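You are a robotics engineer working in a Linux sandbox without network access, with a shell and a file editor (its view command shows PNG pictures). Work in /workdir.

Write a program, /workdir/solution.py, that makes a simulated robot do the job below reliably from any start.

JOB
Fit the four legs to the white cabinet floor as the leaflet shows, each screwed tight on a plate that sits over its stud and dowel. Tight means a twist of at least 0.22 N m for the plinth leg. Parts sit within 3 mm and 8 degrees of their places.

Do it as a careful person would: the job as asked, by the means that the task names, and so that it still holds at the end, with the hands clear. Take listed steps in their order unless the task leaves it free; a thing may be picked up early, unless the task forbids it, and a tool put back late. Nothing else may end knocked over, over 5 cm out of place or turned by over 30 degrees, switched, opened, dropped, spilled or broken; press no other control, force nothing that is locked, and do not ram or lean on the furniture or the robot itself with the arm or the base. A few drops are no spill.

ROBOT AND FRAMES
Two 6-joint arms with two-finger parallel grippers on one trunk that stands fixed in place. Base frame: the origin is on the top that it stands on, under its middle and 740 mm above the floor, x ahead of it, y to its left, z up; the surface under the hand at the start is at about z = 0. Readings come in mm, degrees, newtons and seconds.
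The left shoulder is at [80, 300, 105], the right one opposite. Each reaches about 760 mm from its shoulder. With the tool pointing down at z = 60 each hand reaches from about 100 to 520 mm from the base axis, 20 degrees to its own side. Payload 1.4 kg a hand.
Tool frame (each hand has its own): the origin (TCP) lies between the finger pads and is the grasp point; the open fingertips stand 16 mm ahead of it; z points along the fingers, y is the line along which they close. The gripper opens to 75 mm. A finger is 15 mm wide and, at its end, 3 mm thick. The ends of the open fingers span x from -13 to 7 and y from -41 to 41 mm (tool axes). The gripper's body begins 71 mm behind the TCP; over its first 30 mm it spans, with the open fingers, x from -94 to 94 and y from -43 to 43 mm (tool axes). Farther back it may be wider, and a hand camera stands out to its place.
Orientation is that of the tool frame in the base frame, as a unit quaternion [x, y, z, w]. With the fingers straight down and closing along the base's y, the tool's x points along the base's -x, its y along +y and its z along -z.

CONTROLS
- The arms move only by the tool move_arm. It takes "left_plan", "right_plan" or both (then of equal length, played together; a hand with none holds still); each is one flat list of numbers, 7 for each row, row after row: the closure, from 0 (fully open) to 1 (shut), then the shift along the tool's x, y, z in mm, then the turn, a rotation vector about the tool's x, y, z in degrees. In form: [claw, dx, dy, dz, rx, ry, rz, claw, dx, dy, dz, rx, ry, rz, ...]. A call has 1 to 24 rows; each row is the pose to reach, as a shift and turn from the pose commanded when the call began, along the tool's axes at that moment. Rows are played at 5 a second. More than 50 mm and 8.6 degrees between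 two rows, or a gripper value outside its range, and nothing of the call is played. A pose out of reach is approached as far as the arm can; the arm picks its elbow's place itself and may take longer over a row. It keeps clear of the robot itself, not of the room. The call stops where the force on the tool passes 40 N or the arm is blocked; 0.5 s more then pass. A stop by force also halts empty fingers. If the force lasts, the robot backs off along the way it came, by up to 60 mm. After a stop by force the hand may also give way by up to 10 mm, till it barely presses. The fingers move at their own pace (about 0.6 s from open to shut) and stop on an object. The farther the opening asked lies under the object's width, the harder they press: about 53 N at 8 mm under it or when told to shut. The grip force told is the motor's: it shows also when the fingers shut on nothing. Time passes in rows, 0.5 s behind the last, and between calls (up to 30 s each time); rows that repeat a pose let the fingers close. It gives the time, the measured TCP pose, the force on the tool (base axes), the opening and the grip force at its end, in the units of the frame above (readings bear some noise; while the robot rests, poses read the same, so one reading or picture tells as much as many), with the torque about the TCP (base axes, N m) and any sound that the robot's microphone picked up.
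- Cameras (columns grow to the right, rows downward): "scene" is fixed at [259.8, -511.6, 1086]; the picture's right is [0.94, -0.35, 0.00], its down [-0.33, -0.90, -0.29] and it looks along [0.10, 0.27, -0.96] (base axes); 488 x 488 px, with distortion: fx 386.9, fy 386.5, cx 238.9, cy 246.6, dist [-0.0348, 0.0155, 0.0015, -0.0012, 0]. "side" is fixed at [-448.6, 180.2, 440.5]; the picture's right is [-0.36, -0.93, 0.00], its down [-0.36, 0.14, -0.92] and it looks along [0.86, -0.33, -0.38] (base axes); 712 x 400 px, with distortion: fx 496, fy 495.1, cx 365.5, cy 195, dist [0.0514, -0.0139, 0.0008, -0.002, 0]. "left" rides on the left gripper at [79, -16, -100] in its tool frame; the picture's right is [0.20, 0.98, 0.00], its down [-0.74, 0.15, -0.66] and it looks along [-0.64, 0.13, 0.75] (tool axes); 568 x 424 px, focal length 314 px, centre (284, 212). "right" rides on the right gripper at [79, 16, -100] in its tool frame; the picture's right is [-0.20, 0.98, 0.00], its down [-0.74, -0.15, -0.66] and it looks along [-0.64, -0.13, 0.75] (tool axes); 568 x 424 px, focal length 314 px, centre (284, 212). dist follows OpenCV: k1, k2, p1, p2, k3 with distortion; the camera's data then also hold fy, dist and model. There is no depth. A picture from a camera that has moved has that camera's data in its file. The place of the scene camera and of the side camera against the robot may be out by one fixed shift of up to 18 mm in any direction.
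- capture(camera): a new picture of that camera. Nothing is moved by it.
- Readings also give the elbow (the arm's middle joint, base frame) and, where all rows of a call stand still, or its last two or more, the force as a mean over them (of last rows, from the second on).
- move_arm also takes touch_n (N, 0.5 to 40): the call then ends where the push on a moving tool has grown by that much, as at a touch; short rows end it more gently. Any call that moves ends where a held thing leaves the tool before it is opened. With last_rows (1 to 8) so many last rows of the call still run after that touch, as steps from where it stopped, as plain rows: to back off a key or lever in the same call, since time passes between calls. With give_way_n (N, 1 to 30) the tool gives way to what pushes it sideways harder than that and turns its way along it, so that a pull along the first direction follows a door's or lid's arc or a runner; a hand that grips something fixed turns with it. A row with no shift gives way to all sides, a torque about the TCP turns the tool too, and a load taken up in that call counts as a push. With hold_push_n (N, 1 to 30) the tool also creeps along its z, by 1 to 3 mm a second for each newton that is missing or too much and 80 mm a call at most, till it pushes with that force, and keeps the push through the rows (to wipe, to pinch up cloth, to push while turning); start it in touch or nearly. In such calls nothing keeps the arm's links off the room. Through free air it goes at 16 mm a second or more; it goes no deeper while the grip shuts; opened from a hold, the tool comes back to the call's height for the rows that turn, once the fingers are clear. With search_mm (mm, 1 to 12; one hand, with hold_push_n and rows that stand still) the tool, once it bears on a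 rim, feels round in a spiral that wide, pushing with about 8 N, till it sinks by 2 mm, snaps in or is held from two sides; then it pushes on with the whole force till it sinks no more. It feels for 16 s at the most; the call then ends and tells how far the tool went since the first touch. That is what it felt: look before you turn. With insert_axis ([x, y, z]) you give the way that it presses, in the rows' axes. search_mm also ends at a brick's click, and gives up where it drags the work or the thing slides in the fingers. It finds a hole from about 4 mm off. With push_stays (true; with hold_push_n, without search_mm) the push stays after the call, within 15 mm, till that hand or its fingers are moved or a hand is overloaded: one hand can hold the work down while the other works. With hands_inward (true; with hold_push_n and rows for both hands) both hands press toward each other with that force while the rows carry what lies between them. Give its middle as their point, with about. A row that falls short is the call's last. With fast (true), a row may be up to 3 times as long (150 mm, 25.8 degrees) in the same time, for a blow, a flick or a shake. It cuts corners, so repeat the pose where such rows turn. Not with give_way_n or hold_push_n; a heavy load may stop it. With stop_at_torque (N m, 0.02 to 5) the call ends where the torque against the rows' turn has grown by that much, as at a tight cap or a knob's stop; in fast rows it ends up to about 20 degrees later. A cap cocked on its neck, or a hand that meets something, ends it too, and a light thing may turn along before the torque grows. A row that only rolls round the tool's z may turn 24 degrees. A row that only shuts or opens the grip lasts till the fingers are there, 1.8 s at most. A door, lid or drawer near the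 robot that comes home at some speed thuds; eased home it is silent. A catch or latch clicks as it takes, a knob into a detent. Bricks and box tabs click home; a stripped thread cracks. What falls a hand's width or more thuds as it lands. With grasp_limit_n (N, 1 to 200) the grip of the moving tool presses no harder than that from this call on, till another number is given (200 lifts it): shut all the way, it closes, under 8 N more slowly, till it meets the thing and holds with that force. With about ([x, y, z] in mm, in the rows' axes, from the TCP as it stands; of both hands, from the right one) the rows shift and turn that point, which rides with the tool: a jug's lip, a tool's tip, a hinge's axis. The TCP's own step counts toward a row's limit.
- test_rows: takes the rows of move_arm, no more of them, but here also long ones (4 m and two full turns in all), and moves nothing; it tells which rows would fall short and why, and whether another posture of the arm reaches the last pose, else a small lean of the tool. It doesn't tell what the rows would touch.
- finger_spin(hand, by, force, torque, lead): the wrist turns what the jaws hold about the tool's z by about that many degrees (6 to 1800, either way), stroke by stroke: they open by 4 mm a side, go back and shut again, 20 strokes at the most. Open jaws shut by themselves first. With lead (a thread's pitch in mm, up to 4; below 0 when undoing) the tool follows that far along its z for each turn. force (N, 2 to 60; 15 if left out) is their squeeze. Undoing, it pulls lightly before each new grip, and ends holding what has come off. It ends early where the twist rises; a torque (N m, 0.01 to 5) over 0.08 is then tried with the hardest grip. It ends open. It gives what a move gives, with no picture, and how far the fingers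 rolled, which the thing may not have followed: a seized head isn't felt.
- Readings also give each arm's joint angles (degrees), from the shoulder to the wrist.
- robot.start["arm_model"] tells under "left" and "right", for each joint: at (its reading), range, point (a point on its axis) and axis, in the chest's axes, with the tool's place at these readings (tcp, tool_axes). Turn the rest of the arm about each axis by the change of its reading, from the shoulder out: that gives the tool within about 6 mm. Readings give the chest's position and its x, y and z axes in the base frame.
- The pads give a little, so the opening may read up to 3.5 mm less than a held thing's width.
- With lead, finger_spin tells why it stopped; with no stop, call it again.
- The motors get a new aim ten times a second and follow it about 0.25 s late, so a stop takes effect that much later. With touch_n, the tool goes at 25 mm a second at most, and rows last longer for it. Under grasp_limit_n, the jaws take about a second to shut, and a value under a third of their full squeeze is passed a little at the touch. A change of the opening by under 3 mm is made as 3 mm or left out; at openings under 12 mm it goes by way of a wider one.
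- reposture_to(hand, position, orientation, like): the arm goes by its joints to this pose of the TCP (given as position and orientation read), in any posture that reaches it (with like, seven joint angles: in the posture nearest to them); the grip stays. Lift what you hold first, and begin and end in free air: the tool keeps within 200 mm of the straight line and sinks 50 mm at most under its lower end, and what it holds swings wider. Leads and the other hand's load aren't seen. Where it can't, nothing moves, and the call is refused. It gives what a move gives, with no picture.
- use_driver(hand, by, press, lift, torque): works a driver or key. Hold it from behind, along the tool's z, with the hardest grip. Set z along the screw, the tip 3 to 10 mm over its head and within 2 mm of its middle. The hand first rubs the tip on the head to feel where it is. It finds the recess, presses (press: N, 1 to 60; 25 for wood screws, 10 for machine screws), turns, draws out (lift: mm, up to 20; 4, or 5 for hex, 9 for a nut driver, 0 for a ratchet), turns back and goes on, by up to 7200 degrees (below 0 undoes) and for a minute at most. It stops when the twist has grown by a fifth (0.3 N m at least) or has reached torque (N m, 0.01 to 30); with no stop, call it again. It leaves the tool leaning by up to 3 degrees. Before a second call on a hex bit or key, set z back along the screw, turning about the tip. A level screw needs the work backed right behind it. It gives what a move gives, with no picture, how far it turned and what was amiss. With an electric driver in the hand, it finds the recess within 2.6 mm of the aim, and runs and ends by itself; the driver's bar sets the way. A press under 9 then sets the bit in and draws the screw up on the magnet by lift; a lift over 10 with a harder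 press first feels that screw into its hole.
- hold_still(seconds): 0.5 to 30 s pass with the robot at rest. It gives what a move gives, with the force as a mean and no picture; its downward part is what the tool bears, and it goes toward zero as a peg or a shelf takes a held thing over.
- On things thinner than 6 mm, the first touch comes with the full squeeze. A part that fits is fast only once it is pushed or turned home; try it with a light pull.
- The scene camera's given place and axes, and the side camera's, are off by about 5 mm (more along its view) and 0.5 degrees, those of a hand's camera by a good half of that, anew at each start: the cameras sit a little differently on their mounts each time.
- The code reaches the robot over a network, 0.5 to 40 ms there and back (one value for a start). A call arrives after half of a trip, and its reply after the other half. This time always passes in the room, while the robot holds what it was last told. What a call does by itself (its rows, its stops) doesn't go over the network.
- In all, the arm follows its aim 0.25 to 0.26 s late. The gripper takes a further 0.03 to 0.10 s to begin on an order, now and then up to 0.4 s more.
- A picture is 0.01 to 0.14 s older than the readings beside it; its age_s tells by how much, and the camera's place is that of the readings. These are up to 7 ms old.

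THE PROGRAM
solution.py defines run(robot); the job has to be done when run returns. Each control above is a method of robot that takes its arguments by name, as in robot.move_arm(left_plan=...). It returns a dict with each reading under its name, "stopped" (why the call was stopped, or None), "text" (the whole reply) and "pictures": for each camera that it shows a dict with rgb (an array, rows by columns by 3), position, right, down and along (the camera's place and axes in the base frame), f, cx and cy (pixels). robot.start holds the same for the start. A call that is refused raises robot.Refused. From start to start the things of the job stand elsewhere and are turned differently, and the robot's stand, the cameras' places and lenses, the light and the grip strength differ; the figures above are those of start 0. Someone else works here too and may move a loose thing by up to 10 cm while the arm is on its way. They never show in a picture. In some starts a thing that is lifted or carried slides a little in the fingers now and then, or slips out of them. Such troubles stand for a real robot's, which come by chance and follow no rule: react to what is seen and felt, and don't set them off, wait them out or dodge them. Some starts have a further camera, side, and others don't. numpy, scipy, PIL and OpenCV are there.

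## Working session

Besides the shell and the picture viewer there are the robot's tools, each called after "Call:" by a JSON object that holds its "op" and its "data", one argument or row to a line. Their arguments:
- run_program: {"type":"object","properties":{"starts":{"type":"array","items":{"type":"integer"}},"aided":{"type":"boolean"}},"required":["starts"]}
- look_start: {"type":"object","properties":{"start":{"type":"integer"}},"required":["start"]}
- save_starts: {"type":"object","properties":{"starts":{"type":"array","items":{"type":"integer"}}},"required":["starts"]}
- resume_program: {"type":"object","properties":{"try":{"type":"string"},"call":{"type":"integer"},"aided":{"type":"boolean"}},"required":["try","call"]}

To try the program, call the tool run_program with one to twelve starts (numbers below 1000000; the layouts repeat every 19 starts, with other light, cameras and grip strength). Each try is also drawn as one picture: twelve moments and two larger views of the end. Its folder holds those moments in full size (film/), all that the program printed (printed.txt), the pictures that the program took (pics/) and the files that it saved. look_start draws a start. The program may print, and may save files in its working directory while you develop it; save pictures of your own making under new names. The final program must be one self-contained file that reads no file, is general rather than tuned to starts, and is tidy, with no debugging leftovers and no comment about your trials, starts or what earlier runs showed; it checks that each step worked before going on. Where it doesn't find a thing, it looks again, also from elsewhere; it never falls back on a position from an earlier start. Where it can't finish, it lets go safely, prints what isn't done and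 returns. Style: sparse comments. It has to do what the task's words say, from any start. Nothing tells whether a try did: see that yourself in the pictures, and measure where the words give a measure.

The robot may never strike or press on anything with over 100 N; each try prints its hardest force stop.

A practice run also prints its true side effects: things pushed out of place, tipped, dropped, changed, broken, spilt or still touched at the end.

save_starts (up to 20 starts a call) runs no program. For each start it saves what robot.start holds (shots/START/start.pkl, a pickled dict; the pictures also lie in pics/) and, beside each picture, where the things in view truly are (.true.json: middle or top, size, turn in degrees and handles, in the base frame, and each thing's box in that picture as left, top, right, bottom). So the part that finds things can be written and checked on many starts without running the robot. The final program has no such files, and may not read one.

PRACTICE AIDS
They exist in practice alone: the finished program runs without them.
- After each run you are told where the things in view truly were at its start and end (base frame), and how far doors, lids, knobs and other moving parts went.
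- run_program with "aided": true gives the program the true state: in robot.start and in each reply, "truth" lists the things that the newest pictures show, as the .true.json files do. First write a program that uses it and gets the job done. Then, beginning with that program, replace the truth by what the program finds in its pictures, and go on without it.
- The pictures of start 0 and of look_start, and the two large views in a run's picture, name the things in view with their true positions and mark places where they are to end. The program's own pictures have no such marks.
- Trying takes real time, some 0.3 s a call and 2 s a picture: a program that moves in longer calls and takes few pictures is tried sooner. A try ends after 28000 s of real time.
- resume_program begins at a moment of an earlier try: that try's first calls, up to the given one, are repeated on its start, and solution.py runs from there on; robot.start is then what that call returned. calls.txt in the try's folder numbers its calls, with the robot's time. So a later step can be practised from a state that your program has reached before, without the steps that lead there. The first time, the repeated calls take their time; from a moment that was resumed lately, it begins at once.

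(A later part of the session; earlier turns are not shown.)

Call:
{"op": "run_program", "data": {
  "starts": [200,201,202,203,204,205,206,207,208,209]
}}

```text
start 200: the program ran to its end; ended at 1229 s after 1006 calls; force stops 0; side effects: none; picture: runs/032_start200/film.png
truly, at the start (base frame, mm): leg plate middle [444.0, 408.0, 9.0], turned 131.0 degrees; leg plate middle [414.0, 675.0, 9.0], turned -169.0 degrees; leg plate middle [138.0, -8.0, 9.0], turned 167.0 degrees; leg plate middle [355.0, 84.0, 9.0], turned -36.0 degrees; plinth leg middle [129.0, 628.0, 20.0], turned -158.0 degrees; plinth leg middle [336.0, 772.0, 20.0], turned 79.0 degrees; plinth leg middle [279.0, -128.0, 20.0], turned -116.0 degrees; plinth leg middle [125.0, 178.0, 20.0], turned -118.0 degrees; leaflet middle [617.0, 348.0, 133.0], turned -94.0 degrees; brad box middle [670.0, -230.0, 18.0], turned -73.0 degrees; leg stand middle [300.0, -35.0, 13.0], turned -90.0 degrees; leg stand middle [237.0, 679.0, 13.0], turned -73.0 degrees
truly, at the end (base frame, mm): leg plate middle [377.0, 451.0, 27.0], turned 90.0 degrees; leg plate middle [233.0, 209.0, 27.0], turned -91.0 degrees; leg plate middle [377.0, 208.0, 27.0], turned -90.0 degrees; leg plate middle [233.0, 452.0, 27.0], turned 91.0 degrees; plinth leg middle [377.0, 218.0, 79.0], turned -133.0 degrees; plinth leg middle [377.0, 442.0, 79.0], turned 3.0 degrees; plinth leg middle [233.0, 218.0, 79.0], turned -103.0 degrees; plinth leg middle [233.0, 442.0, 79.0], turned 168.0 degrees; leg stand middle [237.0, 679.0, 13.0], turned -73.0 degrees
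All four legs are tight on their plates.

start 201: the program ran to its end; ended at 1134 s after 915 calls; force stops 0; side effects: none; picture: runs/032_start201/film.png
truly, at the start (base frame, mm): leg plate middle [262.0, 797.0, 9.0], turned 0.0 degrees; leg plate middle [313.0, 586.0, 9.0], turned 34.0 degrees; leg plate middle [396.0, -178.0, 9.0], turned -45.0 degrees; leg plate middle [310.0, 72.0, 9.0], turned 178.0 degrees; plinth leg middle [187.0, 626.0, 20.0], turned -73.0 degrees; plinth leg middle [160.0, 525.0, 20.0], turned -123.0 degrees; plinth leg middle [127.0, 87.0, 20.0], turned 177.0 degrees; plinth leg middle [455.0, 12.0, 20.0], turned -79.0 degrees; leaflet middle [598.0, 309.0, 133.0], turned -91.0 degrees; brad box middle [670.0, -230.0, 18.0], turned -73.0 degrees; leg stand middle [342.0, -18.0, 13.0], turned -101.0 degrees; leg stand middle [300.0, 695.0, 13.0], turned -90.0 degrees
truly, at the end (base frame, mm): leg plate middle [377.0, 452.0, 27.0], turned 90.0 degrees; leg plate middle [233.0, 208.0, 27.0], turned -90.0 degrees; leg plate middle [233.0, 452.0, 27.0], turned 91.0 degrees; leg plate middle [377.0, 209.0, 27.0], turned -91.0 degrees; plinth leg middle [377.0, 218.0, 79.0], turned -151.0 degrees; plinth leg middle [233.0, 442.0, 79.0], turned -159.0 degrees; plinth leg middle [233.0, 218.0, 79.0], turned 127.0 degrees; plinth leg middle [377.0, 442.0, 79.0], turned -118.0 degrees; leg stand middle [300.0, 695.0, 13.0], turned -90.0 degrees
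All four legs are tight on their plates.

start 202: the program ran to its end; ended at 1137 s after 940 calls; force stops 0; side effects: none; picture: runs/032_start202/film.png
truly, at the start (base frame, mm): leg plate middle [223.0, 732.0, 9.0], turned -162.0 degrees; leg plate middle [425.0, 553.0, 9.0], turned -143.0 degrees; leg plate middle [326.0, 97.0, 9.0], turned 85.0 degrees; leg plate middle [241.0, -135.0, 9.0], turned 45.0 degrees; plinth leg middle [235.0, 623.0, 20.0], turned 35.0 degrees; plinth leg middle [110.0, 617.0, 20.0], turned -162.0 degrees; plinth leg middle [146.0, 163.0, 20.0], turned -168.0 degrees; plinth leg middle [171.0, -99.0, 20.0], turned -145.0 degrees; leaflet middle [639.0, 266.0, 133.0], turned -98.0 degrees; brad box middle [670.0, -230.0, 18.0], turned -73.0 degrees; leg stand middle [300.0, -35.0, 13.0], turned -90.0 degrees; leg stand middle [404.0, 689.0, 13.0], turned -70.0 degrees
truly, at the end (base frame, mm): leg plate middle [377.0, 452.0, 27.0], turned 89.0 degrees; leg plate middle [232.0, 209.0, 27.0], turned -90.0 degrees; leg plate middle [376.0, 208.0, 27.0], turned -89.0 degrees; leg plate middle [233.0, 452.0, 27.0], turned 91.0 degrees; plinth leg middle [377.0, 218.0, 79.0], turned -110.0 degrees; plinth leg middle [377.0, 442.0, 79.0], turned -104.0 degrees; plinth leg middle [233.0, 442.0, 79.0], turned -90.0 degrees; plinth leg middle [233.0, 218.0, 78.0], turned -162.0 degrees
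All four legs are tight on their plates.

start 203: the program ran to its end; ended at 1189 s after 994 calls; force stops 0; side effects: none; picture: runs/032_start203/film.png
truly, at the start (base frame, mm): leg plate middle [219.0, -74.0, 9.0], turned -167.0 degrees; leg plate middle [319.0, -26.0, 9.0], turned -51.0 degrees; leg plate middle [348.0, -476.0, 9.0], turned -5.0 degrees; leg plate middle [634.0, -379.0, 9.0], turned 56.0 degrees; plinth leg middle [86.0, -156.0, 20.0], turned 139.0 degrees; plinth leg middle [72.0, 87.0, 20.0], turned -104.0 degrees; plinth leg middle [511.0, -448.0, 21.0], turned -51.0 degrees; plinth leg middle [701.0, -398.0, 20.0], turned -84.0 degrees; pine offcut middle [255.0, 410.0, 10.0], turned -76.0 degrees; leaflet middle [550.0, 17.0, 133.0], turned -48.0 degrees; leg stand middle [145.0, -4.0, 13.0], turned -45.0 degrees
truly, at the end (base frame, mm): leg plate middle [372.0, -121.0, 27.0], turned 135.0 degrees; leg plate middle [442.0, -395.0, 27.0], turned -46.0 degrees; leg plate middle [269.0, -224.0, 27.0], turned 135.0 degrees; leg plate middle [543.0, -293.0, 27.0], turned -45.0 degrees; plinth leg middle [276.0, -230.0, 79.0], turned -123.0 degrees; plinth leg middle [378.0, -128.0, 79.0], turned -109.0 degrees; plinth leg middle [435.0, -388.0, 79.0], turned -59.0 degrees; plinth leg middle [537.0, -286.0, 78.0], turned 9.0 degrees; sanding block middle [-35.0, 700.0, 14.0], turned -28.0 degrees; pine offcut middle [255.0, 410.0, 10.0], turned -76.0 degrees
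All four legs are tight on their plates.

start 204: the program ran to its end; ended at 1119 s after 904 calls; force stops 2, the hardest at 40 N; side effects: none; picture: runs/032_start204/film.png
truly, at the start (base frame, mm): leg plate middle [185.0, -97.0, 9.0], turned 19.0 degrees; leg plate middle [456.0, 50.0, 9.0], turned -8.0 degrees; leg plate middle [432.0, -729.0, 9.0], turned -2.0 degrees; leg plate middle [446.0, -541.0, 9.0], turned 7.0 degrees; plinth leg middle [88.0, 39.0, 20.0], turned 113.0 degrees; plinth leg middle [402.0, -102.0, 20.0], turned 22.0 degrees; plinth leg middle [116.0, -773.0, 20.0], turned -112.0 degrees; plinth leg middle [221.0, -552.0, 20.0], turned -91.0 degrees; leaflet middle [575.0, -247.0, 133.0], turned -88.0 degrees; pine offcut middle [620.0, 260.0, 10.0], turned -121.0 degrees; leg stand middle [321.0, -21.0, 13.0], turned -114.0 degrees; leg stand middle [250.0, -685.0, 13.0], turned -90.0 degrees; sanding block middle [620.0, 670.0, 14.0], turned -73.0 degrees
truly, at the end (base frame, mm): leg plate middle [327.0, -442.0, 27.0], turned -91.0 degrees; leg plate middle [183.0, -442.0, 27.0], turned -90.0 degrees; leg plate middle [183.0, -198.0, 27.0], turned 90.0 degrees; leg plate middle [327.0, -198.0, 27.0], turned 91.0 degrees; plinth leg middle [183.0, -432.0, 79.0], turned -131.0 degrees; plinth leg middle [327.0, -208.0, 79.0], turned -143.0 degrees; plinth leg middle [183.0, -208.0, 79.0], turned -174.0 degrees; plinth leg middle [327.0, -432.0, 78.0], turned -178.0 degrees; leg stand middle [250.0, -685.0, 13.0], turned -90.0 degrees; top slat middle [260.0, 870.0, 8.0], turned 0.0 degrees
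Trying again: the plate is not where it was seen.
All four legs are tight on their plates.

start 205: the program ran to its end; ended at 1503 s after 1212 calls; force stops 0; side effects: none; picture: runs/032_start205/film.png
truly, at the start (base frame, mm): leg plate middle [159.0, -140.0, 9.0], turned 174.0 degrees; leg plate middle [256.0, 70.0, 9.0], turned -85.0 degrees; leg plate middle [344.0, -430.0, 9.0], turned -38.0 degrees; leg plate middle [715.0, -301.0, 9.0], turned -141.0 degrees; plinth leg middle [349.0, 3.0, 20.0], turned 72.0 degrees; plinth leg middle [124.0, 75.0, 20.0], turned 39.0 degrees; plinth leg middle [627.0, -641.0, 20.0], turned -111.0 degrees; plinth leg middle [764.0, -494.0, 20.0], turned 53.0 degrees; pine offcut middle [255.0, 410.0, 10.0], turned -76.0 degrees; leaflet middle [570.0, -6.0, 133.0], turned -41.0 degrees; leg stand middle [146.0, -4.0, 13.0], turned -46.0 degrees
truly, at the end (base frame, mm): leg plate middle [371.0, -121.0, 27.0], turned 135.0 degrees; leg plate middle [269.0, -223.0, 27.0], turned 135.0 degrees; leg plate middle [441.0, -395.0, 27.0], turned -44.0 degrees; leg plate middle [543.0, -293.0, 27.0], turned -43.0 degrees; plinth leg middle [276.0, -230.0, 79.0], turned -138.0 degrees; plinth leg middle [435.0, -388.0, 79.0], turned -134.0 degrees; plinth leg middle [378.0, -128.0, 79.0], turned -63.0 degrees; plinth leg middle [537.0, -286.0, 79.0], turned -147.0 degrees; sanding block middle [-35.0, 700.0, 14.0], turned -28.0 degrees; pine offcut middle [255.0, 410.0, 10.0], turned -76.0 degrees
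Trying again: the right arm does not reach.
Trying again: no free way for the left arm.
All four legs are tight on their plates.

start 206: the program ran to its end; ended at 1171 s after 961 calls; force stops 0; side effects: none; picture: runs/032_start206/film.png
truly, at the start (base frame, mm): leg plate middle [365.0, 584.0, 9.0], turned -74.0 degrees; leg plate middle [146.0, 532.0, 9.0], turned 81.0 degrees; leg plate middle [112.0, 79.0, 9.0], turned -127.0 degrees; leg plate middle [455.0, 118.0, 9.0], turned 4.0 degrees; plinth leg middle [167.0, 698.0, 20.0], turned 135.0 degrees; plinth leg middle [376.0, 806.0, 20.0], turned 73.0 degrees; plinth leg middle [147.0, -137.0, 20.0], turned 139.0 degrees; plinth leg middle [266.0, -66.0, 28.0], turned -2.0 degrees; leaflet middle [602.0, 413.0, 133.0], turned -102.0 degrees; brad box middle [670.0, -230.0, 18.0], turned -73.0 degrees; leg stand middle [244.0, -49.0, 13.0], turned -70.0 degrees
truly, at the end (base frame, mm): leg plate middle [233.0, 452.0, 27.0], turned 89.0 degrees; leg plate middle [378.0, 452.0, 27.0], turned 90.0 degrees; leg plate middle [232.0, 209.0, 27.0], turned -89.0 degrees; leg plate middle [377.0, 209.0, 27.0], turned -90.0 degrees; plinth leg middle [233.0, 218.0, 78.0], turned -129.0 degrees; plinth leg middle [377.0, 442.0, 79.0], turned -173.0 degrees; plinth leg middle [377.0, 218.0, 79.0], turned 110.0 degrees; plinth leg middle [233.0, 442.0, 79.0], turned 167.0 degrees
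Trying again: the fingers did not close on the part.
All four legs are tight on their plates.

start 207: the program ran to its end; ended at 1237 s after 981 calls; force stops 0; side effects: none; picture: runs/032_start207/film.png
truly, at the start (base frame, mm): leg plate middle [72.0, 111.0, 9.0], turned 106.0 degrees; leg plate middle [230.0, 254.0, 9.0], turned -14.0 degrees; leg plate middle [257.0, -222.0, 9.0], turned -115.0 degrees; leg plate middle [476.0, -130.0, 9.0], turned -108.0 degrees; plinth leg middle [198.0, 382.0, 26.0], turned 149.0 degrees; plinth leg middle [314.0, 369.0, 20.0], turned -87.0 degrees; plinth leg middle [129.0, -503.0, 20.0], turned -104.0 degrees; plinth leg middle [174.0, -144.0, 20.0], turned -126.0 degrees; leg stand middle [293.0, -373.0, 13.0], turned -102.0 degrees; leg stand middle [220.0, 424.0, 13.0], turned -77.0 degrees; leaflet middle [603.0, 147.0, 133.0], turned -83.0 degrees; brad box middle [670.0, -530.0, 18.0], turned -73.0 degrees; pine offcut middle [670.0, 610.0, 10.0], turned -121.0 degrees
truly, at the end (base frame, mm): leg plate middle [233.0, 151.0, 27.0], turned 90.0 degrees; leg plate middle [377.0, 152.0, 27.0], turned 91.0 degrees; leg plate middle [233.0, -92.0, 27.0], turned -90.0 degrees; leg plate middle [377.0, -92.0, 27.0], turned -90.0 degrees; plinth leg middle [377.0, -82.0, 78.0], turned 80.0 degrees; plinth leg middle [233.0, 142.0, 79.0], turned -112.0 degrees; plinth leg middle [377.0, 142.0, 79.0], turned -93.0 degrees; plinth leg middle [233.0, -82.0, 79.0], turned -141.0 degrees; leg stand middle [220.0, 424.0, 13.0], turned -77.0 degrees; leg stand middle [293.0, -373.0, 13.0], turned -102.0 degrees
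All four legs are tight on their plates.

start 208: the program ran to its end; ended at 1274 s after 1042 calls; force stops 0; side effects: none; picture: runs/032_start208/film.png
truly, at the start (base frame, mm): leg plate middle [281.0, 163.0, 9.0], turned 31.0 degrees; leg plate middle [345.0, 35.0, 9.0], turned 133.0 degrees; leg plate middle [492.0, -432.0, 9.0], turned -142.0 degrees; leg plate middle [674.0, -291.0, 9.0], turned 156.0 degrees; plinth leg middle [251.0, 0.0, 20.0], turned 114.0 degrees; plinth leg middle [159.0, -204.0, 20.0], turned -21.0 degrees; plinth leg middle [482.0, -540.0, 20.0], turned 144.0 degrees; plinth leg middle [743.0, -546.0, 20.0], turned -66.0 degrees; pine offcut middle [255.0, 481.0, 10.0], turned -76.0 degrees; leaflet middle [601.0, 50.0, 133.0], turned -46.0 degrees; leg stand middle [145.0, 67.0, 13.0], turned -45.0 degrees; leg stand middle [604.0, -510.0, 13.0], turned -73.0 degrees
truly, at the end (base frame, mm): leg plate middle [543.0, -223.0, 27.0], turned -45.0 degrees; leg plate middle [269.0, -152.0, 27.0], turned 135.0 degrees; leg plate middle [371.0, -51.0, 27.0], turned 135.0 degrees; leg plate middle [442.0, -324.0, 27.0], turned -43.0 degrees; plinth leg middle [378.0, -57.0, 79.0], turned 174.0 degrees; plinth leg middle [276.0, -159.0, 79.0], turned -41.0 degrees; plinth leg middle [435.0, -317.0, 79.0], turned -165.0 degrees; plinth leg middle [537.0, -216.0, 79.0], turned -130.0 degrees; sanding block middle [-35.0, 771.0, 14.0], turned -28.0 degrees; pine offcut middle [255.0, 481.0, 10.0], turned -76.0 degrees
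All four legs are tight on their plates.

start 209: the program ran to its end; ended at 1116 s after 917 calls; force stops 0; side effects: none; picture: runs/032_start209/film.png
truly, at the start (base frame, mm): leg plate middle [206.0, 179.0, 9.0], turned 41.0 degrees; leg plate middle [-4.0, -117.0, 9.0], turned -120.0 degrees; leg plate middle [673.0, -525.0, 9.0], turned -35.0 degrees; leg plate middle [532.0, -332.0, 9.0], turned -137.0 degrees; plinth leg middle [97.0, 93.0, 20.0], turned 78.0 degrees; plinth leg middle [329.0, 122.0, 20.0], turned -103.0 degrees; plinth leg middle [486.0, -448.0, 20.0], turned -160.0 degrees; plinth leg middle [383.0, -494.0, 20.0], turned -122.0 degrees; pine offcut middle [184.0, 481.0, 10.0], turned -76.0 degrees; leg stand middle [150.0, -12.0, 13.0], turned -44.0 degrees; leaflet middle [626.0, -73.0, 133.0], turned -45.0 degrees; leg stand middle [590.0, -449.0, 13.0], turned -45.0 degrees
truly, at the end (base frame, mm): leg plate middle [472.0, -222.0, 27.0], turned -45.0 degrees; leg plate middle [199.0, -153.0, 27.0], turned 135.0 degrees; leg plate middle [370.0, -324.0, 27.0], turned -44.0 degrees; leg plate middle [301.0, -51.0, 27.0], turned 135.0 degrees; plinth leg middle [466.0, -216.0, 79.0], turned -130.0 degrees; plinth leg middle [308.0, -57.0, 79.0], turned 17.0 degrees; plinth leg middle [364.0, -317.0, 79.0], turned -176.0 degrees; plinth leg middle [206.0, -159.0, 79.0], turned -131.0 degrees; sanding block middle [-106.0, 771.0, 14.0], turned -28.0 degrees; pine offcut middle [184.0, 481.0, 10.0], turned -76.0 degrees
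All four legs are tight on their plates.
```

```bash
cd /workdir; grep -B7 -A5 "STOP.*force" runs/032_start204/log.txt | cut -c1-220 | head -50; echo ----; grep -B6 -A2 ">> Trying" runs/032_start205/log.txt | cut -c1-260; echo ---; grep -B6 -A6 ">> Trying" runs/032_start206/log.txt | cut -c1-200; echo; grep -H "STOP" runs/032_*/log.txt | grep -v "torque grew" | cut -c1-240
```

```text
 dowel right 0.00 [-1.42 -0.75  1.09  0.15 -1.18 -0.49] [-1.   6.3 13.9] [-1.34 -1.15  0.78]
37 check right 0.90 1.00 [ 0.26 -0.19  0.29 -0.14  0.01  0.09]
 MOVE right plate [ 432. -709.    9.] cost 6.9 tilt -30 h 15 seat 2 [ 189. -192.   18.] t 224.70
 STOP right stopped in row 13 (right hand): the arm was blocked;  228.70 [-12.8   7.5  -5. ] [-0.13 -0.23  0.  ] q [-36.8  56.7  31.9  76.2  29.6 -96.5] [ 456. -708.  126.]
 arrive right [ 8.57 -7.3   5.63 -2.82 -3.63 -0.2 ]
38 locate right plate 0.95 1.00 [  9.66 -11.75  11.06] [ 1.   11.05]
 MOVE right plate [ 441. -721.   20.] cost 8.1 tilt 30 h 15 seat None [ 322. -335.   18.] t 232.40
 STOP right stopped in row 12 (right hand): the force on the tool passed its limit at 40 N ;  236.30 [ 3.8 -4.   0.9] [-0.02 -0.09  0.  ] q [-41.6  59.8  33.9  71.7  23.8 -47.5] [ 421. -707.   67.]
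 arrive right [-3.97  2.55 -5.22  0.66  0.65 -0.07]
39 locate right plate 0.96 1.00 [-6.06  4.04 -2.43] [1.   8.62]
40 near right 0.97 1.00 [-1.97  1.01 -0.29]
 grip right 36.80 [-1.39 -1.28 -1.16 -0.1   0.11  0.  ] [-1.81 -0.58 -0.3  -0.03  0.26  0.3 ] [ 3.3 -3.3  1.9]
41 hold right 0.93 0.85 [-0.89 -0.11  0.72] [ 0.31 -1.42  0.58] 36.80
42 hold right 0.95 0.85 [-0.1   0.02  0.17] [-0.04 -0.13  0.11] 36.80
 put right [-0.47  0.45  0.81  0.01 -0.09 -0.16] [ 2.  -1.8  7.9]
 MOVE right plate [ 321. -334.   27.] cost 3.8 tilt 0 h 13 seat 2 [ 189. -192.   18.] t 270.80
 arrive right [ 0.21 -0.12  0.04 -0.06 -0.04  0.05]
43 locate right plate 0.99 1.00 [-8.46  0.73 -0.59] [ 1.   17.41]
44 near right 1.00 1.00 [-0.42 -1.19  0.53]
 STOP right stopped in row 1 (right hand): the force on the tool passed its limit at 40 N ;  282.60 [ 1.4 -0.8  2.1] [ 0.08  0.09 -0.04] q [ -9.9   1.8 122.   56.5  -0.   -9.8] [ 310. -334.   41.]
 grip right 37.60 [-0.21  0.95  0.22  0.19  0.01  0.44] [-0.88  0.81  0.86  0.07  0.35  0.56] [ 1.4 -0.8  2.1]
45 hold right 0.95 0.79 [-2.55 -0.01 -0.11] [ 1.   -0.98 -9.06] 35.80
46 hold right 0.93 0.78 [ 0.17 -0.07 -0.19] [-0.75  0.9  -0.02] 35.80
47 board right 0.75 0.36 [-0.26 -0.03  1.01 -0.28  1.23  0.06]
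48 hold right 0.93 0.78 [-0.01 -0.01  0.02] [-0.12 -0.04 -0.03] 35.80
----
 MOVE right plate [ 748. -289.    9.] cost 5.3 tilt 46 h 15 seat 1 [ 561. -281.   18.] t 315.50
 arrive right [ 0.64 -0.17  3.51 -0.08 -0.14 -0.34]
52 locate right plate 0.98 1.00 [ 1.77 -0.12 -0.57] [ 1.   -0.58]
53 near right 0.96 1.00 [-0.28 -2.4   0.11]
 grip right 37.40 [ 0.05  0.72 -0.31  0.11  0.31 -0.05] [ 2.43 -0.55  3.8  -0.03 -0.75  0.09] [4.7 0.4 1.1]
54 hold right 0.89 0.86 [-4.36 -0.    4.48] [17.05 -0.51 16.3 ] 37.40
>> Trying again: the right arm does not reach.
55 hold right 0.83 0.87 [ 0.36 -0.07 -0.14] [0.54 0.78 0.91] 37.40
56 hold right 0.81 0.87 [-0.02  0.05 -0.04] [-0.13  0.03 -0.17] 37.40
--
83 check right 0.93 1.00 [ 0.21 -1.07  0.23  0.34  0.2   0.  ]
 MOVE left leg [149.  76.  20.] cost 7.9 tilt 54 h 77 seat None [ 431. -253.   18.] t 665.80
 arrive left [-0.3   1.41  0.16  0.31 -0.04 -0.09]
84 locate left leg 0.80 1.00 [-6.08 -4.65 -0.93] [ 0.06 16.88]
 MEET left  14, 15, 16, 17, 18, 19, 20, 21, 22, 23, 24 (row 7: the arm would meet the robot's body; short by 5.0 mm and 1.0 degrees; no clear posture reaches the last pose from here [-114.  -26.  146.   56.  -28.   99.] [-115.  -16.  155.   37.  -32.   98.]
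 MOVE left leg [143.  72.  20.] cost 8.9 tilt -45 h 77 seat None [ 346. -169.   18.] t 688.50
>> Trying again: no free way for the left arm.
85 survey  [('leg', 790.0, -487.0, 0.81), ('leg', 143.0, 72.0, 1.0), ('leg', 652.0, -633.0, 0.68)]
 MOVE right leg [ 652. -633.   20.] cost 8.5 tilt -45 h 77 seat None [ 410. -331.   18.] t 719.80
---
 calibrated left [-12.05  13.16  -0.21  -0.28  -0.53  -0.91  -1.04  -0.2   -1.18   0.03   0.21   0.21   0.46   1.16  -0.16  -0.25  -0.15  -0.07] 0.88
 MOVE left plate [438. 129.   9.] cost 3.2 tilt 0 h 13 seat 0 [370. 454.  18.] t 54.10
 arrive left [ 0.86 -0.87  0.02 -0.31 -0.08 -0.19]
9 locate left plate 0.97 1.00 [-0.83 -0.57  0.01] [1. 0.]
10 near left 0.97 1.00 [-0.19 -0.81  0.11]
 grip left 0.00 [-0.69 -0.33 -0.71  0.07  0.21 -0.13] [-0.19  0.57 -1.    0.16 -0.    0.02] [-4.1  2.9 -1. ]
>> Trying again: the fingers did not close on the part.
11 survey  [('plate', 110.0, 100.0, 0.9), ('leg', 140.0, -124.0, 0.87), ('plate', 139.0, 535.0, 0.85), ('plate', 356.0, 605.0, 0.79), ('leg', 258.0, -56.0, 0.75), ('leg', 162.0, 709.0, 0.69), ('leg', 
 MOVE left plate [139. 535.   9.] cost 3.3 tilt 0 h 13 seat 0 [370. 454.  18.] t 79.70
 arrive left [-0.04 -0.62  0.54  0.14 -0.13 -0.14]
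12 locate left plate 1.00 1.00 [-0.23  1.25  1.7 ] [1.  1.7]
13 near left 1.00 1.00 [-0.62  0.36  0.14]
 grip left 37.00 [-0.26  0.6  -0.19  0.07 -0.14  0.07] [ 0.13  1.6  -0.07  0.14 -0.28 -0.29] [-1.1 -0.2  0.1]

runs/032_start204/log.txt: STOP right stopped in row 13 (right hand): the arm was blocked;  228.70 [-12.8   7.5  -5. ] [-0.13 -0.23  0.  ] q [-36.8  56.7  31.9  76.2  29.6 -96.5] [ 456. -708.  126.]
runs/032_start204/log.txt: STOP right stopped in row 12 (right hand): the force on the tool passed its limit at 40 N ;  236.30 [ 3.8 -4.   0.9] [-0.02 -0.09  0.  ] q [-41.6  59.8  33.9  71.7  23.8 -47.5] [ 421. -707.   67.]
runs/032_start204/log.txt: STOP right stopped in row 1 (right hand): the force on the tool passed its limit at 40 N ;  282.60 [ 1.4 -0.8  2.1] [ 0.08  0.09 -0.04] q [ -9.9   1.8 122.   56.5  -0.   -9.8] [ 310. -334.   41.]
runs/032_start207/log.txt: STOP right stopped in row 3 (right hand): the arm was blocked;  948.40 [-0.1  0.5  0.6] [-0.21  0.34  0.06] q [35.3 25.1 74.8 80.2 17.1 89.4] [379. -86. 116.]
```

```bash
cd /workdir && ls && ls runs | tail -15 && wc -l src/*.py && cat mk.sh lg.sh
```

```text
dm.py
ed.py
exp
final.py
k0.py
lg.sh
mk.sh
mont.py
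pics
runs
shots
sol_v2.py
sol_v4_final.py
solution.py
src
src_v1
src_v2
src_v3
start0
v
027_start1
028_start1
029_start14
030_start4
031_start4
032_start200
032_start201
032_start202
032_start203
032_start204
032_start205
032_start206
032_start207
032_start208
032_start209
   303 src/a_base.py
   375 src/b_vision.py
   207 src/c_arm.py
   164 src/d_room.py
   204 src/e_look.py
   257 src/f_plan.py
   172 src/g_hands.py
   195 src/h_fit.py
    85 src/i_job.py
    75 src/kin0.py
    38 src/z_debug.py
  2075 total
#!/bin/bash
# mk.sh experiment [state.pkl]
cd /workdir; cat src/[a-j]_*.py src/z_debug.py > solution.py
if [ -n "$2" ]; then echo "import base64;STATE=pickle.loads(base64.b64decode('$(base64 -w0 $2)'))" >> solution.py; fi
cat $1 >> solution.py; python3 -c "import solution"
#!/bin/bash
# lg.sh run [from] : short log
grep -vE "^[0-9]+ (survey|board|hold|near)|^ twist| SHORT" runs/$1/log.txt | cut -c1-${2:-170}
```

```bash
cd /workdir && cat src/a_base.py src/c_arm.py
```

```text
"""Fit four plates and four plinth legs to the cabinet floor. Lengths in mm, angles in radians."""
import math
from contextlib import suppress
from dataclasses import dataclass

import cv2
import numpy as np
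from scipy.optimize import least_squares
from scipy.spatial.transform import Rotation

DEG = math.pi / 180
UP = np.array([0.0, 0.0, 1.0])


class Failed(Exception):
    """A step did not work."""


class Dropped(Failed):
    """The part has left the hand."""


# ---------------------------------------------------------------- geometry

def spin(axis, angle):
    """Rotation matrices about a coordinate axis."""
    angle = np.asarray(angle, float)
    i, j = (axis + 1) % 3, (axis + 2) % 3
    R = np.zeros(angle.shape + (3, 3))
    R[..., axis, axis] = 1
    R[..., i, i] = R[..., j, j] = np.cos(angle)
    R[..., j, i] = np.sin(angle)
    R[..., i, j] = -np.sin(angle)
    return R


def frame(R=np.eye(3), p=(0, 0, 0)):
    R, p = np.asarray(R, float), np.asarray(p, float)
    M = np.zeros(np.broadcast_shapes(R.shape[:-2], p.shape[:-1]) + (4, 4))
    M[..., :3, :3], M[..., :3, 3], M[..., 3, 3] = R, p, 1
    return M


def shift(*p):
    return frame(p=p)


def inv(M):
    return np.linalg.inv(M)


def apply(M, P):
    return np.asarray(P, float) @ np.swapaxes(M[..., :3, :3], -1, -2) + M[..., None, :3, 3]


def point(M, p):
    return M[..., :3, :3] @ np.asarray(p, float) + M[..., :3, 3]


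def rotvec(R):
    return Rotation.from_matrix(R).as_rotvec()


def rotation(v):
    return Rotation.from_rotvec(v).as_matrix()


def about_z(angle):
    return frame(spin(2, angle))


def raised(M, height):
    return shift(0, 0, height) @ M


def moved(M, twist):
    """M shifted by twist[:3] and turned about its own origin by twist[3:], both in the outer axes."""
    return frame(rotation(twist[..., 3:]) @ M[..., :3, :3], M[..., :3, 3] + twist[..., :3])


def between(A, B):
    """The twist that takes A to B."""
    turn = rotvec(B[..., :3, :3] @ np.swapaxes(A[..., :3, :3], -1, -2))
    return np.concatenate([B[..., :3, 3] - A[..., :3, 3], turn], -1)


def stages_between(A, B, mm, degrees):
    """Evenly spaced poses after A, up to B."""
    twist = between(A, B)
    n = max(1, math.ceil(norm(twist[:3]) / mm), math.ceil(norm(twist[3:]) / (degrees * DEG)))
    return moved(A, np.outer(np.arange(1, n + 1) / n, twist))


def spread(mm, degrees):
    return np.r_[np.broadcast_to(mm, 3), np.broadcast_to(degrees, 3) * DEG]


def norm(v):
    return np.linalg.norm(v, axis=-1)


def heading(v):
    return np.arctan2(v[..., 1], v[..., 0])


def grid(*axes):
    return np.stack(np.meshgrid(*axes, indexing="ij"), -1).reshape(-1, len(axes)).astype(float)


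def ring(radius, z, x=0, y=0, n=36):
    a = np.arange(n) * 2 * math.pi / n
    return np.c_[x + radius * np.cos(a), y + radius * np.sin(a), np.full(n, float(z))]


def turned(profile, x=0, y=0, n=36):
    return np.vstack([ring(r, z, x, y, n) for r, z in profile])


# ---------------------------------------------------------------- the parts

@dataclass
class Shape:
    """Convex solids, whose outline is darker than what lies around it, and rims (points, way to the brighter side)."""
    solids: list
    rims: object = None
    channel: int = 0
    trust: tuple = ()
    reversed: float = 0.6      # how much an edge counts whose outer side is the darker one, as in a shadow


def plate_rims(eye):
    """The stud's hole, and what the eye sees through the dowel's hole."""
    above = eye[2] > 0
    hole, way = ring(5.35, PLATE_HEIGHT * above, n=24), ring(1, 0, n=24)
    facing = way[:, :2] @ (eye[:2] - [TAIL, 0]) / max(norm(eye[:2] - [TAIL, 0]), 1)
    small = ring(4.55, 0, TAIL, n=24) + np.outer((facing > 0) == above, [0, 0, 4])
    at_boss = small + (eye - small) * ((PLATE_HEIGHT - small[:, 2]) / (eye[2] - small[:, 2]))[:, None]
    seen = (np.abs(facing) > 0.55) & (norm(at_boss[:, :2]) > 21 * above)
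    return np.r_[hole, small[seen]], np.r_[way, -way[seen]]


def rectangle_rim(half_x, half_y, step):
    points, ways = [], []
    for s in (1, -1):
        for x in np.arange(step / 2 - half_x, half_x, step):
            points.append((x, s * half_y, 0)), ways.append((0, -s, 0))
        for y in np.arange(step / 2 - half_y, half_y, step):
            points.append((s * half_x, y, 0)), ways.append((-s, 0, 0))
    return np.array(points, float), np.array(ways, float)


def board_rims(eye):
    points, ways = rectangle_rim(110, 165, 5)
    way_to_eye = (eye - points) / norm(eye - points)[:, None]
    at_cleat = points + way_to_eye * (8 / np.maximum(way_to_eye[:, 2:], 0.2))
    clear = (np.abs(points[:, 0]) > 42) & (np.abs(at_cleat[:, 0]) > 40) | (np.abs(points[:, 1]) < 160)
    return points[clear], ways[clear]


KINDS = ("plate", "leg")
BOARD_TOP, STUD_HEIGHT, PLATE_HEIGHT, TAIL = 18.0, 30.0, 18.0, 34.0
LEG_LENGTH, FOOT_AT = 85.0, 77.0
BOSS_WIDTH, FLANGE_WIDTH, FOOT_WIDTH, TUBE_WIDTH = 38.0, 52.0, 48.0, 30.0
# The board's x points to the leaflet. A seat is the pose of a fitted plate, its tail over the dowel.
SEATS = [frame(spin(2, b * math.pi / 2), (72 * a, 112 * b, 0)) for a in (1, -1) for b in (1, -1)]
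STUDS = [apply(S, turned([(4.95, 0), (4.95, 28.3), (3.3, STUD_HEIGHT)], n=16)) for S in SEATS]
DOWELS = [apply(S, turned([(3.9, 0), (3.9, 8.6), (2.9, 9.7)], TAIL, n=16)) for S in SEATS]
PLATE = Shape([np.r_[turned([(25.95, 0), (25.95, 3.8)]), turned([(11.05, 0), (11.05, 3.8)], TAIL)],
               turned([(19, 4), (19, 17.7)])], plate_rims)
LEG = Shape([turned([(15, 0), (15, 46)]), turned([(15.5, 46), (15.5, 62), (15, 66)]),
             turned([(15, 66), (23.7, 71), (23.7, 83.3), (22.2, LEG_LENGTH)])], trust=(1, 0.4, 1))
LEAFLET_SIZE, LEAFLET_LEAN = (420.0, 305.0), 30 * DEG


def board_shape(bare=(), plated=()):
    """The board with the studs of the bare seats and the plates of the others."""
    solids = [DOWELS[i] for i in bare] + [apply(SEATS[i], PLATE.solids[0]) for i in plated]
    return Shape(solids + [STUDS[i] for i in bare], board_rims, 2, (1,) * len(solids) + (0.3,) * len(bare), 0)


def standing(xy, yaw, z=0.0):
    return frame(spin(2, yaw), (xy[0], xy[1], z))


def leg_lying(xy, yaw, z=0.0):
    """The leg's origin is at its threaded end and its z runs to the foot; xy is under its middle."""
    R = spin(2, yaw) @ spin(1, 82.5 * DEG)
    return frame(R, np.array([xy[0], xy[1], z + 20.3]) - R[:, 2] * LEG_LENGTH / 2)


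def leg_on_foot(xy, yaw, z=0.0):
    return standing(xy, yaw, z + LEG_LENGTH) @ frame(spin(1, math.pi))


# While plates or legs are being fitted: how the loose parts can lie, and in how many turns each is tried.
RESTS = {"plate": [("plate", standing, 24), ("leg", leg_lying, 24)],
         "leg": [("leg", leg_lying, 24), ("leg", standing, 1), ("leg", leg_on_foot, 1)]}


# ---------------------------------------------------------------- the arm's geometry

SHOULDER = {"left": np.array([60.0, 300, 105]), "right": np.array([60.0, -300, 105])}
UPPER_ARM, FOREARM, FOREARM_BEND, WRIST_LINK = 264.03, math.hypot(60, 245), math.atan2(60, 245), 74.0
WRIST_TO_TCP = np.array([44, 0, 166.3])
LOWER = np.array([-148, -88, 22, -88, -88, -118]) * DEG
UPPER = np.array([148, 118, 175, 88, 88, 118]) * DEG


def camera_mount(side):
    s = 1 if side == "left" else -1
    R = np.array([[0.2023 * s, -0.7386, -0.6431], [0.9793, 0.1525 * s, 0.133 * s], [0, -0.6567, 0.7541]])
    return frame(rotation(rotvec(R)), (78.68, -16.33 * s, -100.15))


def link_pitches(q):
    return q[..., 1], q[..., 1] + q[..., 2] - FOREARM_BEND, q[..., 1] + q[..., 2] + q[..., 3]


def wrist_radius(q):
    """How far out the wrist is; it cannot be steered across the axis of the first joint."""
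    return 20 + sum(length * np.sin(p) for length, p in zip((UPPER_ARM, FOREARM, WRIST_LINK), link_pitches(q)))


def skeleton(base, q):
    """Shoulder, elbow, the two wrist joints, and the tool's pose."""
    out = spin(2, q[..., 0])[..., 0]
    joints = [base + 20 * out]
    for length, pitch in zip((UPPER_ARM, FOREARM, WRIST_LINK), link_pitches(q)):
        joints.append(joints[-1] + length * (np.sin(pitch)[..., None] * out + np.cos(pitch)[..., None] * UP))
    R = spin(2, q[..., 0]) @ spin(1, pitch) @ spin(0, q[..., 4]) @ spin(2, q[..., 5])
    return joints, frame(R, joints[-1] + R @ WRIST_TO_TCP)


def forward(base, q):
    return skeleton(base, q)[1]


def inverse(base, M):
    """Joint angles for tool poses; the elbow is past its limit where the pose is too far away."""
    wrist = point(M, -WRIST_TO_TCP) - base
    turn = heading(wrist)
    Q = spin(2, -turn) @ M[..., :3, :3]
    pitch = np.arctan2(Q[..., 0, 2], Q[..., 2, 2]) % (2 * math.pi)
    side = -np.arcsin(np.clip(Q[..., 1, 2], -1, 1))
    X = spin(0, -side) @ spin(1, -pitch) @ Q
    r = norm(wrist[..., :2]) - 20 - WRIST_LINK * np.sin(pitch)
    z = wrist[..., 2] - WRIST_LINK * np.cos(pitch)
    k = (r * r + z * z - UPPER_ARM ** 2 - FOREARM ** 2) / (2 * UPPER_ARM * FOREARM)
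    bend = np.arccos(np.clip(k, -1, 1))
    lean = np.arctan2(r, z) - np.arctan2(FOREARM * np.sin(bend), UPPER_ARM + FOREARM * np.cos(bend))
    elbow = bend + FOREARM_BEND - np.maximum(k - 1, 0)
    return np.stack([turn, lean, elbow, pitch - lean - elbow, side, heading(X[..., 0])], -1)


def gravity_torques(q):
    a, b, c = (np.sin(p) for p in link_pitches(q))
    return np.stack([0 * a, 7.9 * a + 4.7 * b + 1.46 * c, 4.7 * b + 1.46 * c, 1.46 * c, 0 * a, 0 * a], -1)


def finger_solids(opening):
    """Three sections of each finger, tip first, in the tool's frame."""
    levels = [[(6.2, 0, 14.9), (6.2, 2.6, 14.9), (-5.4, 0, 14.9), (-5.4, 2.6, 14.9)],
              [(6.2, 0, -12.2), (6.2, 7.5, -12.2), (-27.6, 0, -12.2)],
              [(6.2, 0, -52), (6.2, 24.1, -52), (-54.9, 0, -52)],
              [(8, 0, -70), (8, 26, -70), (8, 26, -52), (-94, 0, -70), (-94, 26, -70)]]
    return [(np.array(levels[k] + levels[k + 1]) + (0, opening / 2, 0)) * (1, s, 1) for k in range(3) for s in (1, -1)]


def hand_balls(side, opening):
    """The hand as balls (x, y, z, radius) in the tool's frame, fingertips first."""
    finger = np.array([(4, 1.3, 13, 2), (-3.5, 1.3, 13, 2), (3, 2.5, 2, 3), (-13, 1.5, 2, 3), (2, 4, -12, 4.5),
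                       (-11, 2, -12, 4), (-24, 1, -12, 4), (-1, 7.5, -30, 8), (-18, 4, -30, 6), (-35, 2, -30, 5),
                       (-4, 13, -55, 13), (-28, 9, -57, 11), (-50, 5, -56, 8), (-70, 5, -65, 8), (-88, 5, -72, 8)])
    y = -18 if side == "left" else 18
    rest = [(-44, 0, -122, 36), (-44, 0, -165, 40), (87, y, -109, 19), (55, y * 0.7, -120, 12), (22, y * 0.3, -125, 14)]
    balls = np.r_[(finger[:, None] * [(1, 1, 1, 1), (1, -1, 1, 1)]).reshape(-1, 4),
                  grid((-78, -44, -8), (-28, 0, 28), [-86], [17]), rest]
    apart = np.zeros_like(balls)
    apart[:2 * len(finger), 1] = np.tile([0.5, -0.5], len(finger))
    return balls + np.multiply.outer(opening, apart)


def carried(M, balls):
    centres = apply(M, balls[..., :3])
    return np.concatenate([centres, np.broadcast_to(balls[..., 3:], centres.shape[:-1] + (1,))], -1)


def link_balls(joints, q):
    """Upper arm, forearm, wrist, and the motor that stands out from the wrist."""
    motor = joints[-1] - 60 * (spin(2, q[..., 0]) @ spin(1, link_pitches(q)[2]))[..., 0]
    centres = [a + (b - a) * k / n for a, b, n in zip(joints, joints[1:], (4, 4, 1)) for k in range(1, n + 1)]
    centres = np.stack(centres + [motor], -2)
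    radii = np.array([40, 40, 44, 52, 48, 42, 40, 42, 42, 36.0])
    return np.concatenate([centres, np.broadcast_to(radii[:, None], centres.shape[:-1] + (1,))], -1)


def solids_of(balls):
    unit = np.r_[turned([(0.7, -0.7), (1, 0), (0.7, 0.7)], n=8), [UP, -UP]]
    return [ball[:3] + ball[3] * unit for ball in balls]


POST = np.array([(0, 0, 20, 55), (0, 0, 80, 50)] + [(-0.24 * (z - 60), 0, z, 30) for z in range(130, 600, 45)]
                + [(x, y, 615, 48) for x in (-100, -150) for y in (-32, 32)], float)


# ---------------------------------------------------------------- one arm

FULL_OPENING = 75.0
# What the readings miss: the base's shift, joint offsets, sag per N m of three joints, the camera's mount.
ERROR_GUESS = np.r_[np.zeros(9), np.array([0.06, 0.2, 0.15]) * DEG, np.zeros(6)]
ERROR_SPREAD = np.r_[15, 15, 1.5, np.full(6, 2.5 * DEG), np.array([0.06, 0.15, 0.2]) * DEG, spread(3, 0.3)]


def bend(errors, q):
    return errors[3:9] + gravity_torques(q) * np.r_[0, errors[9:12], 0, 0]


def whitener(fit, pivot, sigma):
    """Weights for a fitted pose that is also uncertain by sigma about the pivot."""
    lever = np.eye(6)
    lever[:3, 3:] = np.cross(np.eye(3), fit.pose[:3, 3] - pivot).T
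    cov = inv(fit.information / 6 + np.diag(spread(50, 10) ** -2)) + lever @ np.diag(sigma ** 2) @ lever.T
    return np.linalg.cholesky(inv(cov)).T


class Arm:
    """Poses and joint angles are true ones here, as far as the arm's errors are known."""

    def __init__(self, robot, side):
        self.robot, self.side, self.reply = robot, side, robot.start
        self.errors, self.board_sightings, self.finger_sightings = ERROR_GUESS, [], []
        self.calibrated = False
        self.gap = FULL_OPENING
        self.part, self.hold, self.width = None, None, 0.0
        self.bad_poses = []
        self.nominal_mount = camera_mount(side)
        self.commanded = self.read_pose

    def read(self, name):
        return np.asarray(self.reply[f"{self.side}_{name}"], float)

    @property
    def read_pose(self):
        return frame(Rotation.from_quat(self.read("orientation")).as_matrix(), self.read("position"))

    @property
    def read_q(self):
        return inverse(SHOULDER[self.side], self.read_pose)

    @property
    def base(self):
        return SHOULDER[self.side] + self.errors[:3]

    @property
    def q(self):
        q = self.read_q
        return q + bend(self.errors, q)

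    @property
    def pose(self):
        return forward(self.base, self.q)

    @property
    def aim(self):
        q = inverse(SHOULDER[self.side], self.commanded)
        return forward(self.base, q + bend(self.errors, q))

    @property
    def load(self):
        """The pose of the part in the hand."""
        return self.pose @ self.hold

    @property
    def mount(self):
        return moved(self.nominal_mount, self.errors[12:])

    @property
    def opening(self):
        return float(self.read("opening"))

    def as_read(self, q):
        return q - bend(self.errors, q - bend(self.errors, q))

    def solve(self, M):
        return inverse(self.base, M)

    def play_left(self, q):
        """The least angle that any joint has left before its limit."""
        q = self.as_read(q)
        return np.minimum(q - LOWER, UPPER - q).min(-1)

    def balls(self, q, opening=None, load=True):
        joints, M = skeleton(self.base, q)
        hand = hand_balls(self.side, self.opening if opening is None else opening)
        if load and self.part:
            hand = np.r_[hand, carried(self.hold, self.part.balls)]
        return np.concatenate([carried(M, hand), link_balls(joints, q)], -2)

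    def hand_solids(self):
        body = grid((-96, 12), (-50, 50), (-68, -100))
        return [apply(self.pose, P) for P in finger_solids(self.opening) + [body]]

    def solids(self):
        links = solids_of(np.r_[[np.r_[self.base - 85 * UP, 45]], self.balls(self.q)[-10:]])
        hand = solids_of(carried(self.pose, hand_balls(self.side, self.opening)[-5:]))
        return ([np.r_[a, b] for a, b in zip(links, links[1:])] + [np.vstack(hand[:2]), np.vstack(hand[2:])]
                + self.hand_solids() + [self.base + grid((-38, 38), (-102, 102), (-105, -101))])

    # moving

    def play(self, poses, touching=False, **options):
        """Go through the poses. In free air the rows count from the measured pose, which makes up for what
        the soft arm trails by; in touch they count from the last aim, so that no push builds up."""
        poses = forward(SHOULDER[self.side], self.as_read(self.solve(np.array(poses))))
        if not touching:
            self.commanded = self.read_pose
        rows = np.vstack([stages_between(a, b, 48, 8.3) for a, b in zip([self.commanded, *poses], poses)])
        for i in range(0, len(rows), 24):
            self.send(inv(self.commanded) @ rows[i:i + 24], **options)
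            self.commanded = self.read_pose if self.reply["stopped"] else rows[i:i + 24][-1]
            if self.part and self.opening < self.width - 9:
                raise Dropped(f"the {self.part.kind} slipped out of the {self.side} hand")
            if self.reply["stopped"]:
                return False
        return True

    def rows(self, steps):
        claws = np.full(len(steps), np.clip(1 - self.gap / 75.6, 0, 1))
        return {f"{self.side}_plan": np.c_[claws, steps[:, :3, 3], rotvec(steps[:, :3, :3]) / DEG].ravel().tolist()}

    def may_pass(self, corners):
        """Whether the robot lets the arm go through these joint angles; it keeps its own distance from itself."""
        q = np.vstack([np.linspace(a, b, 24 // (len(corners) - 1) + 1)[1:] for a, b in zip(corners, corners[1:])])
        steps = inv(self.read_pose) @ forward(SHOULDER[self.side], self.as_read(q))
        text = self.robot.test_rows(**self.rows(steps))["text"]
        if "would meet" in text: debug("MEET", self.side, None, (), text[text.index("would meet") - 60:][:170].replace("\n", " "), (corners[0] / DEG).round(), (corners[-1] / DEG).round())
        return "would meet" not in text

    def send(self, steps, **options):
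        self.reply = self.robot.move_arm(**self.rows(steps), **options)
        if "out of reach" in self.reply["text"]:
            debug("SHORT", self.side, None, (), [l for l in self.reply["text"].split("\n") if "out of reach" in l][0][-110:])
        if self.reply["stopped"]:
            debug("STOP", self.side, None, (), self.reply["stopped"].replace("the commanded pose is now the measured one", "").replace("(the readings are from after the stop)", ""), self.reply["t"], self.read("ft_force"), self.read("torque"), "q", (self.q / DEG).round(1), self.pose[:3, 3].round())

    def line(self, M, step=20.0, **options):
        return self.play(stages_between(self.aim if options.get("touching") else self.pose, M, step, 6), **options)

    def follow(self, goal):
        """Go straight to these joint angles, starting and ending slowly."""
        poses = forward(self.base, np.linspace(self.q, goal, 300))
        steps = between(poses[:-1], poses[1:])
        pace = 25 if self.part else 42
        run = np.r_[0, np.cumsum(np.maximum(norm(steps[:, :3]) / pace, norm(steps[:, 3:]) / (7 * DEG)))]
        rows = np.arange(1, math.ceil(run[-1]) + 3)
        marks = np.cumsum(np.minimum(1, 0.34 * np.minimum(rows, rows[::-1])))
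        return self.play(poses[np.minimum(np.searchsorted(run, marks * run[-1] / marks[-1]), len(poses) - 1)])

    def settle(self, M, mm=0.8, degrees=0.6, tries=6):
        for _ in range(tries):
            off = between(self.pose, M)
            if norm(off[:3]) < mm and norm(off[3:]) < degrees * DEG:
                break
            if not self.line(M):
                return False
        return norm(between(self.pose, M)[:3]) < 4 * mm + 2

    def set_gap(self, gap):
        self.gap = gap
        self.send(np.eye(4)[None])

    # seeing

    def look(self):
        self.reply = self.robot.hold_still(seconds=0.5)
        return self.view_of(self.robot.capture(camera=self.side)["pictures"][self.side])

    def view_of(self, picture):
        view = View(picture, self.pose @ self.mount)
        view.cover(self.hand_solids(), 5 if self.finger_sightings else 16)
        return view

    def sight_fingers(self, view):
        """Learn the camera's mount from the fingertips' outline."""
        tips = View(view.picture, self.mount)
        tips.covered[265:] = 1
        shape = Shape(finger_solids(self.opening)[:4])
        fit = tips.fit(shape, np.eye(4), spread(4, 0.3), (16, 10, 6, 3, 2, 2))
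        if fit.match > 0.7:
            self.finger_sightings.append((inv(self.mount) @ fit.pose, whitener(fit, 0, spread(0.7, 2))))
            self.reckon()

    def sight_board(self, view, fit, board):
        weights = whitener(fit, self.pose[:3, 3], spread(0.8, 0.25))
        self.board_sightings.append((self.read_q, inv(view.pose) @ fit.pose, weights, board))
        self.reckon()

    def misfits(self, errors):
        mount, out = moved(self.nominal_mount, errors[12:]), [(errors - ERROR_GUESS) / ERROR_SPREAD]
        if self.board_sightings:
            q, seen, weights, board = map(np.array, zip(*self.board_sightings))
            tool = forward(SHOULDER[self.side] + errors[:3], q + bend(errors, q))
            out.append((weights @ between(board, tool @ mount @ seen)[..., None]).ravel())
        if self.finger_sightings:
            seen, weights = map(np.array, zip(*self.finger_sightings))
            out.append((weights @ between(np.eye(4), mount @ seen)[..., None]).ravel())
        return np.concatenate(out)

    def reckon(self):
        self.errors = least_squares(self.misfits, self.errors, x_scale=ERROR_SPREAD, loss="soft_l1", f_scale=2).x
```

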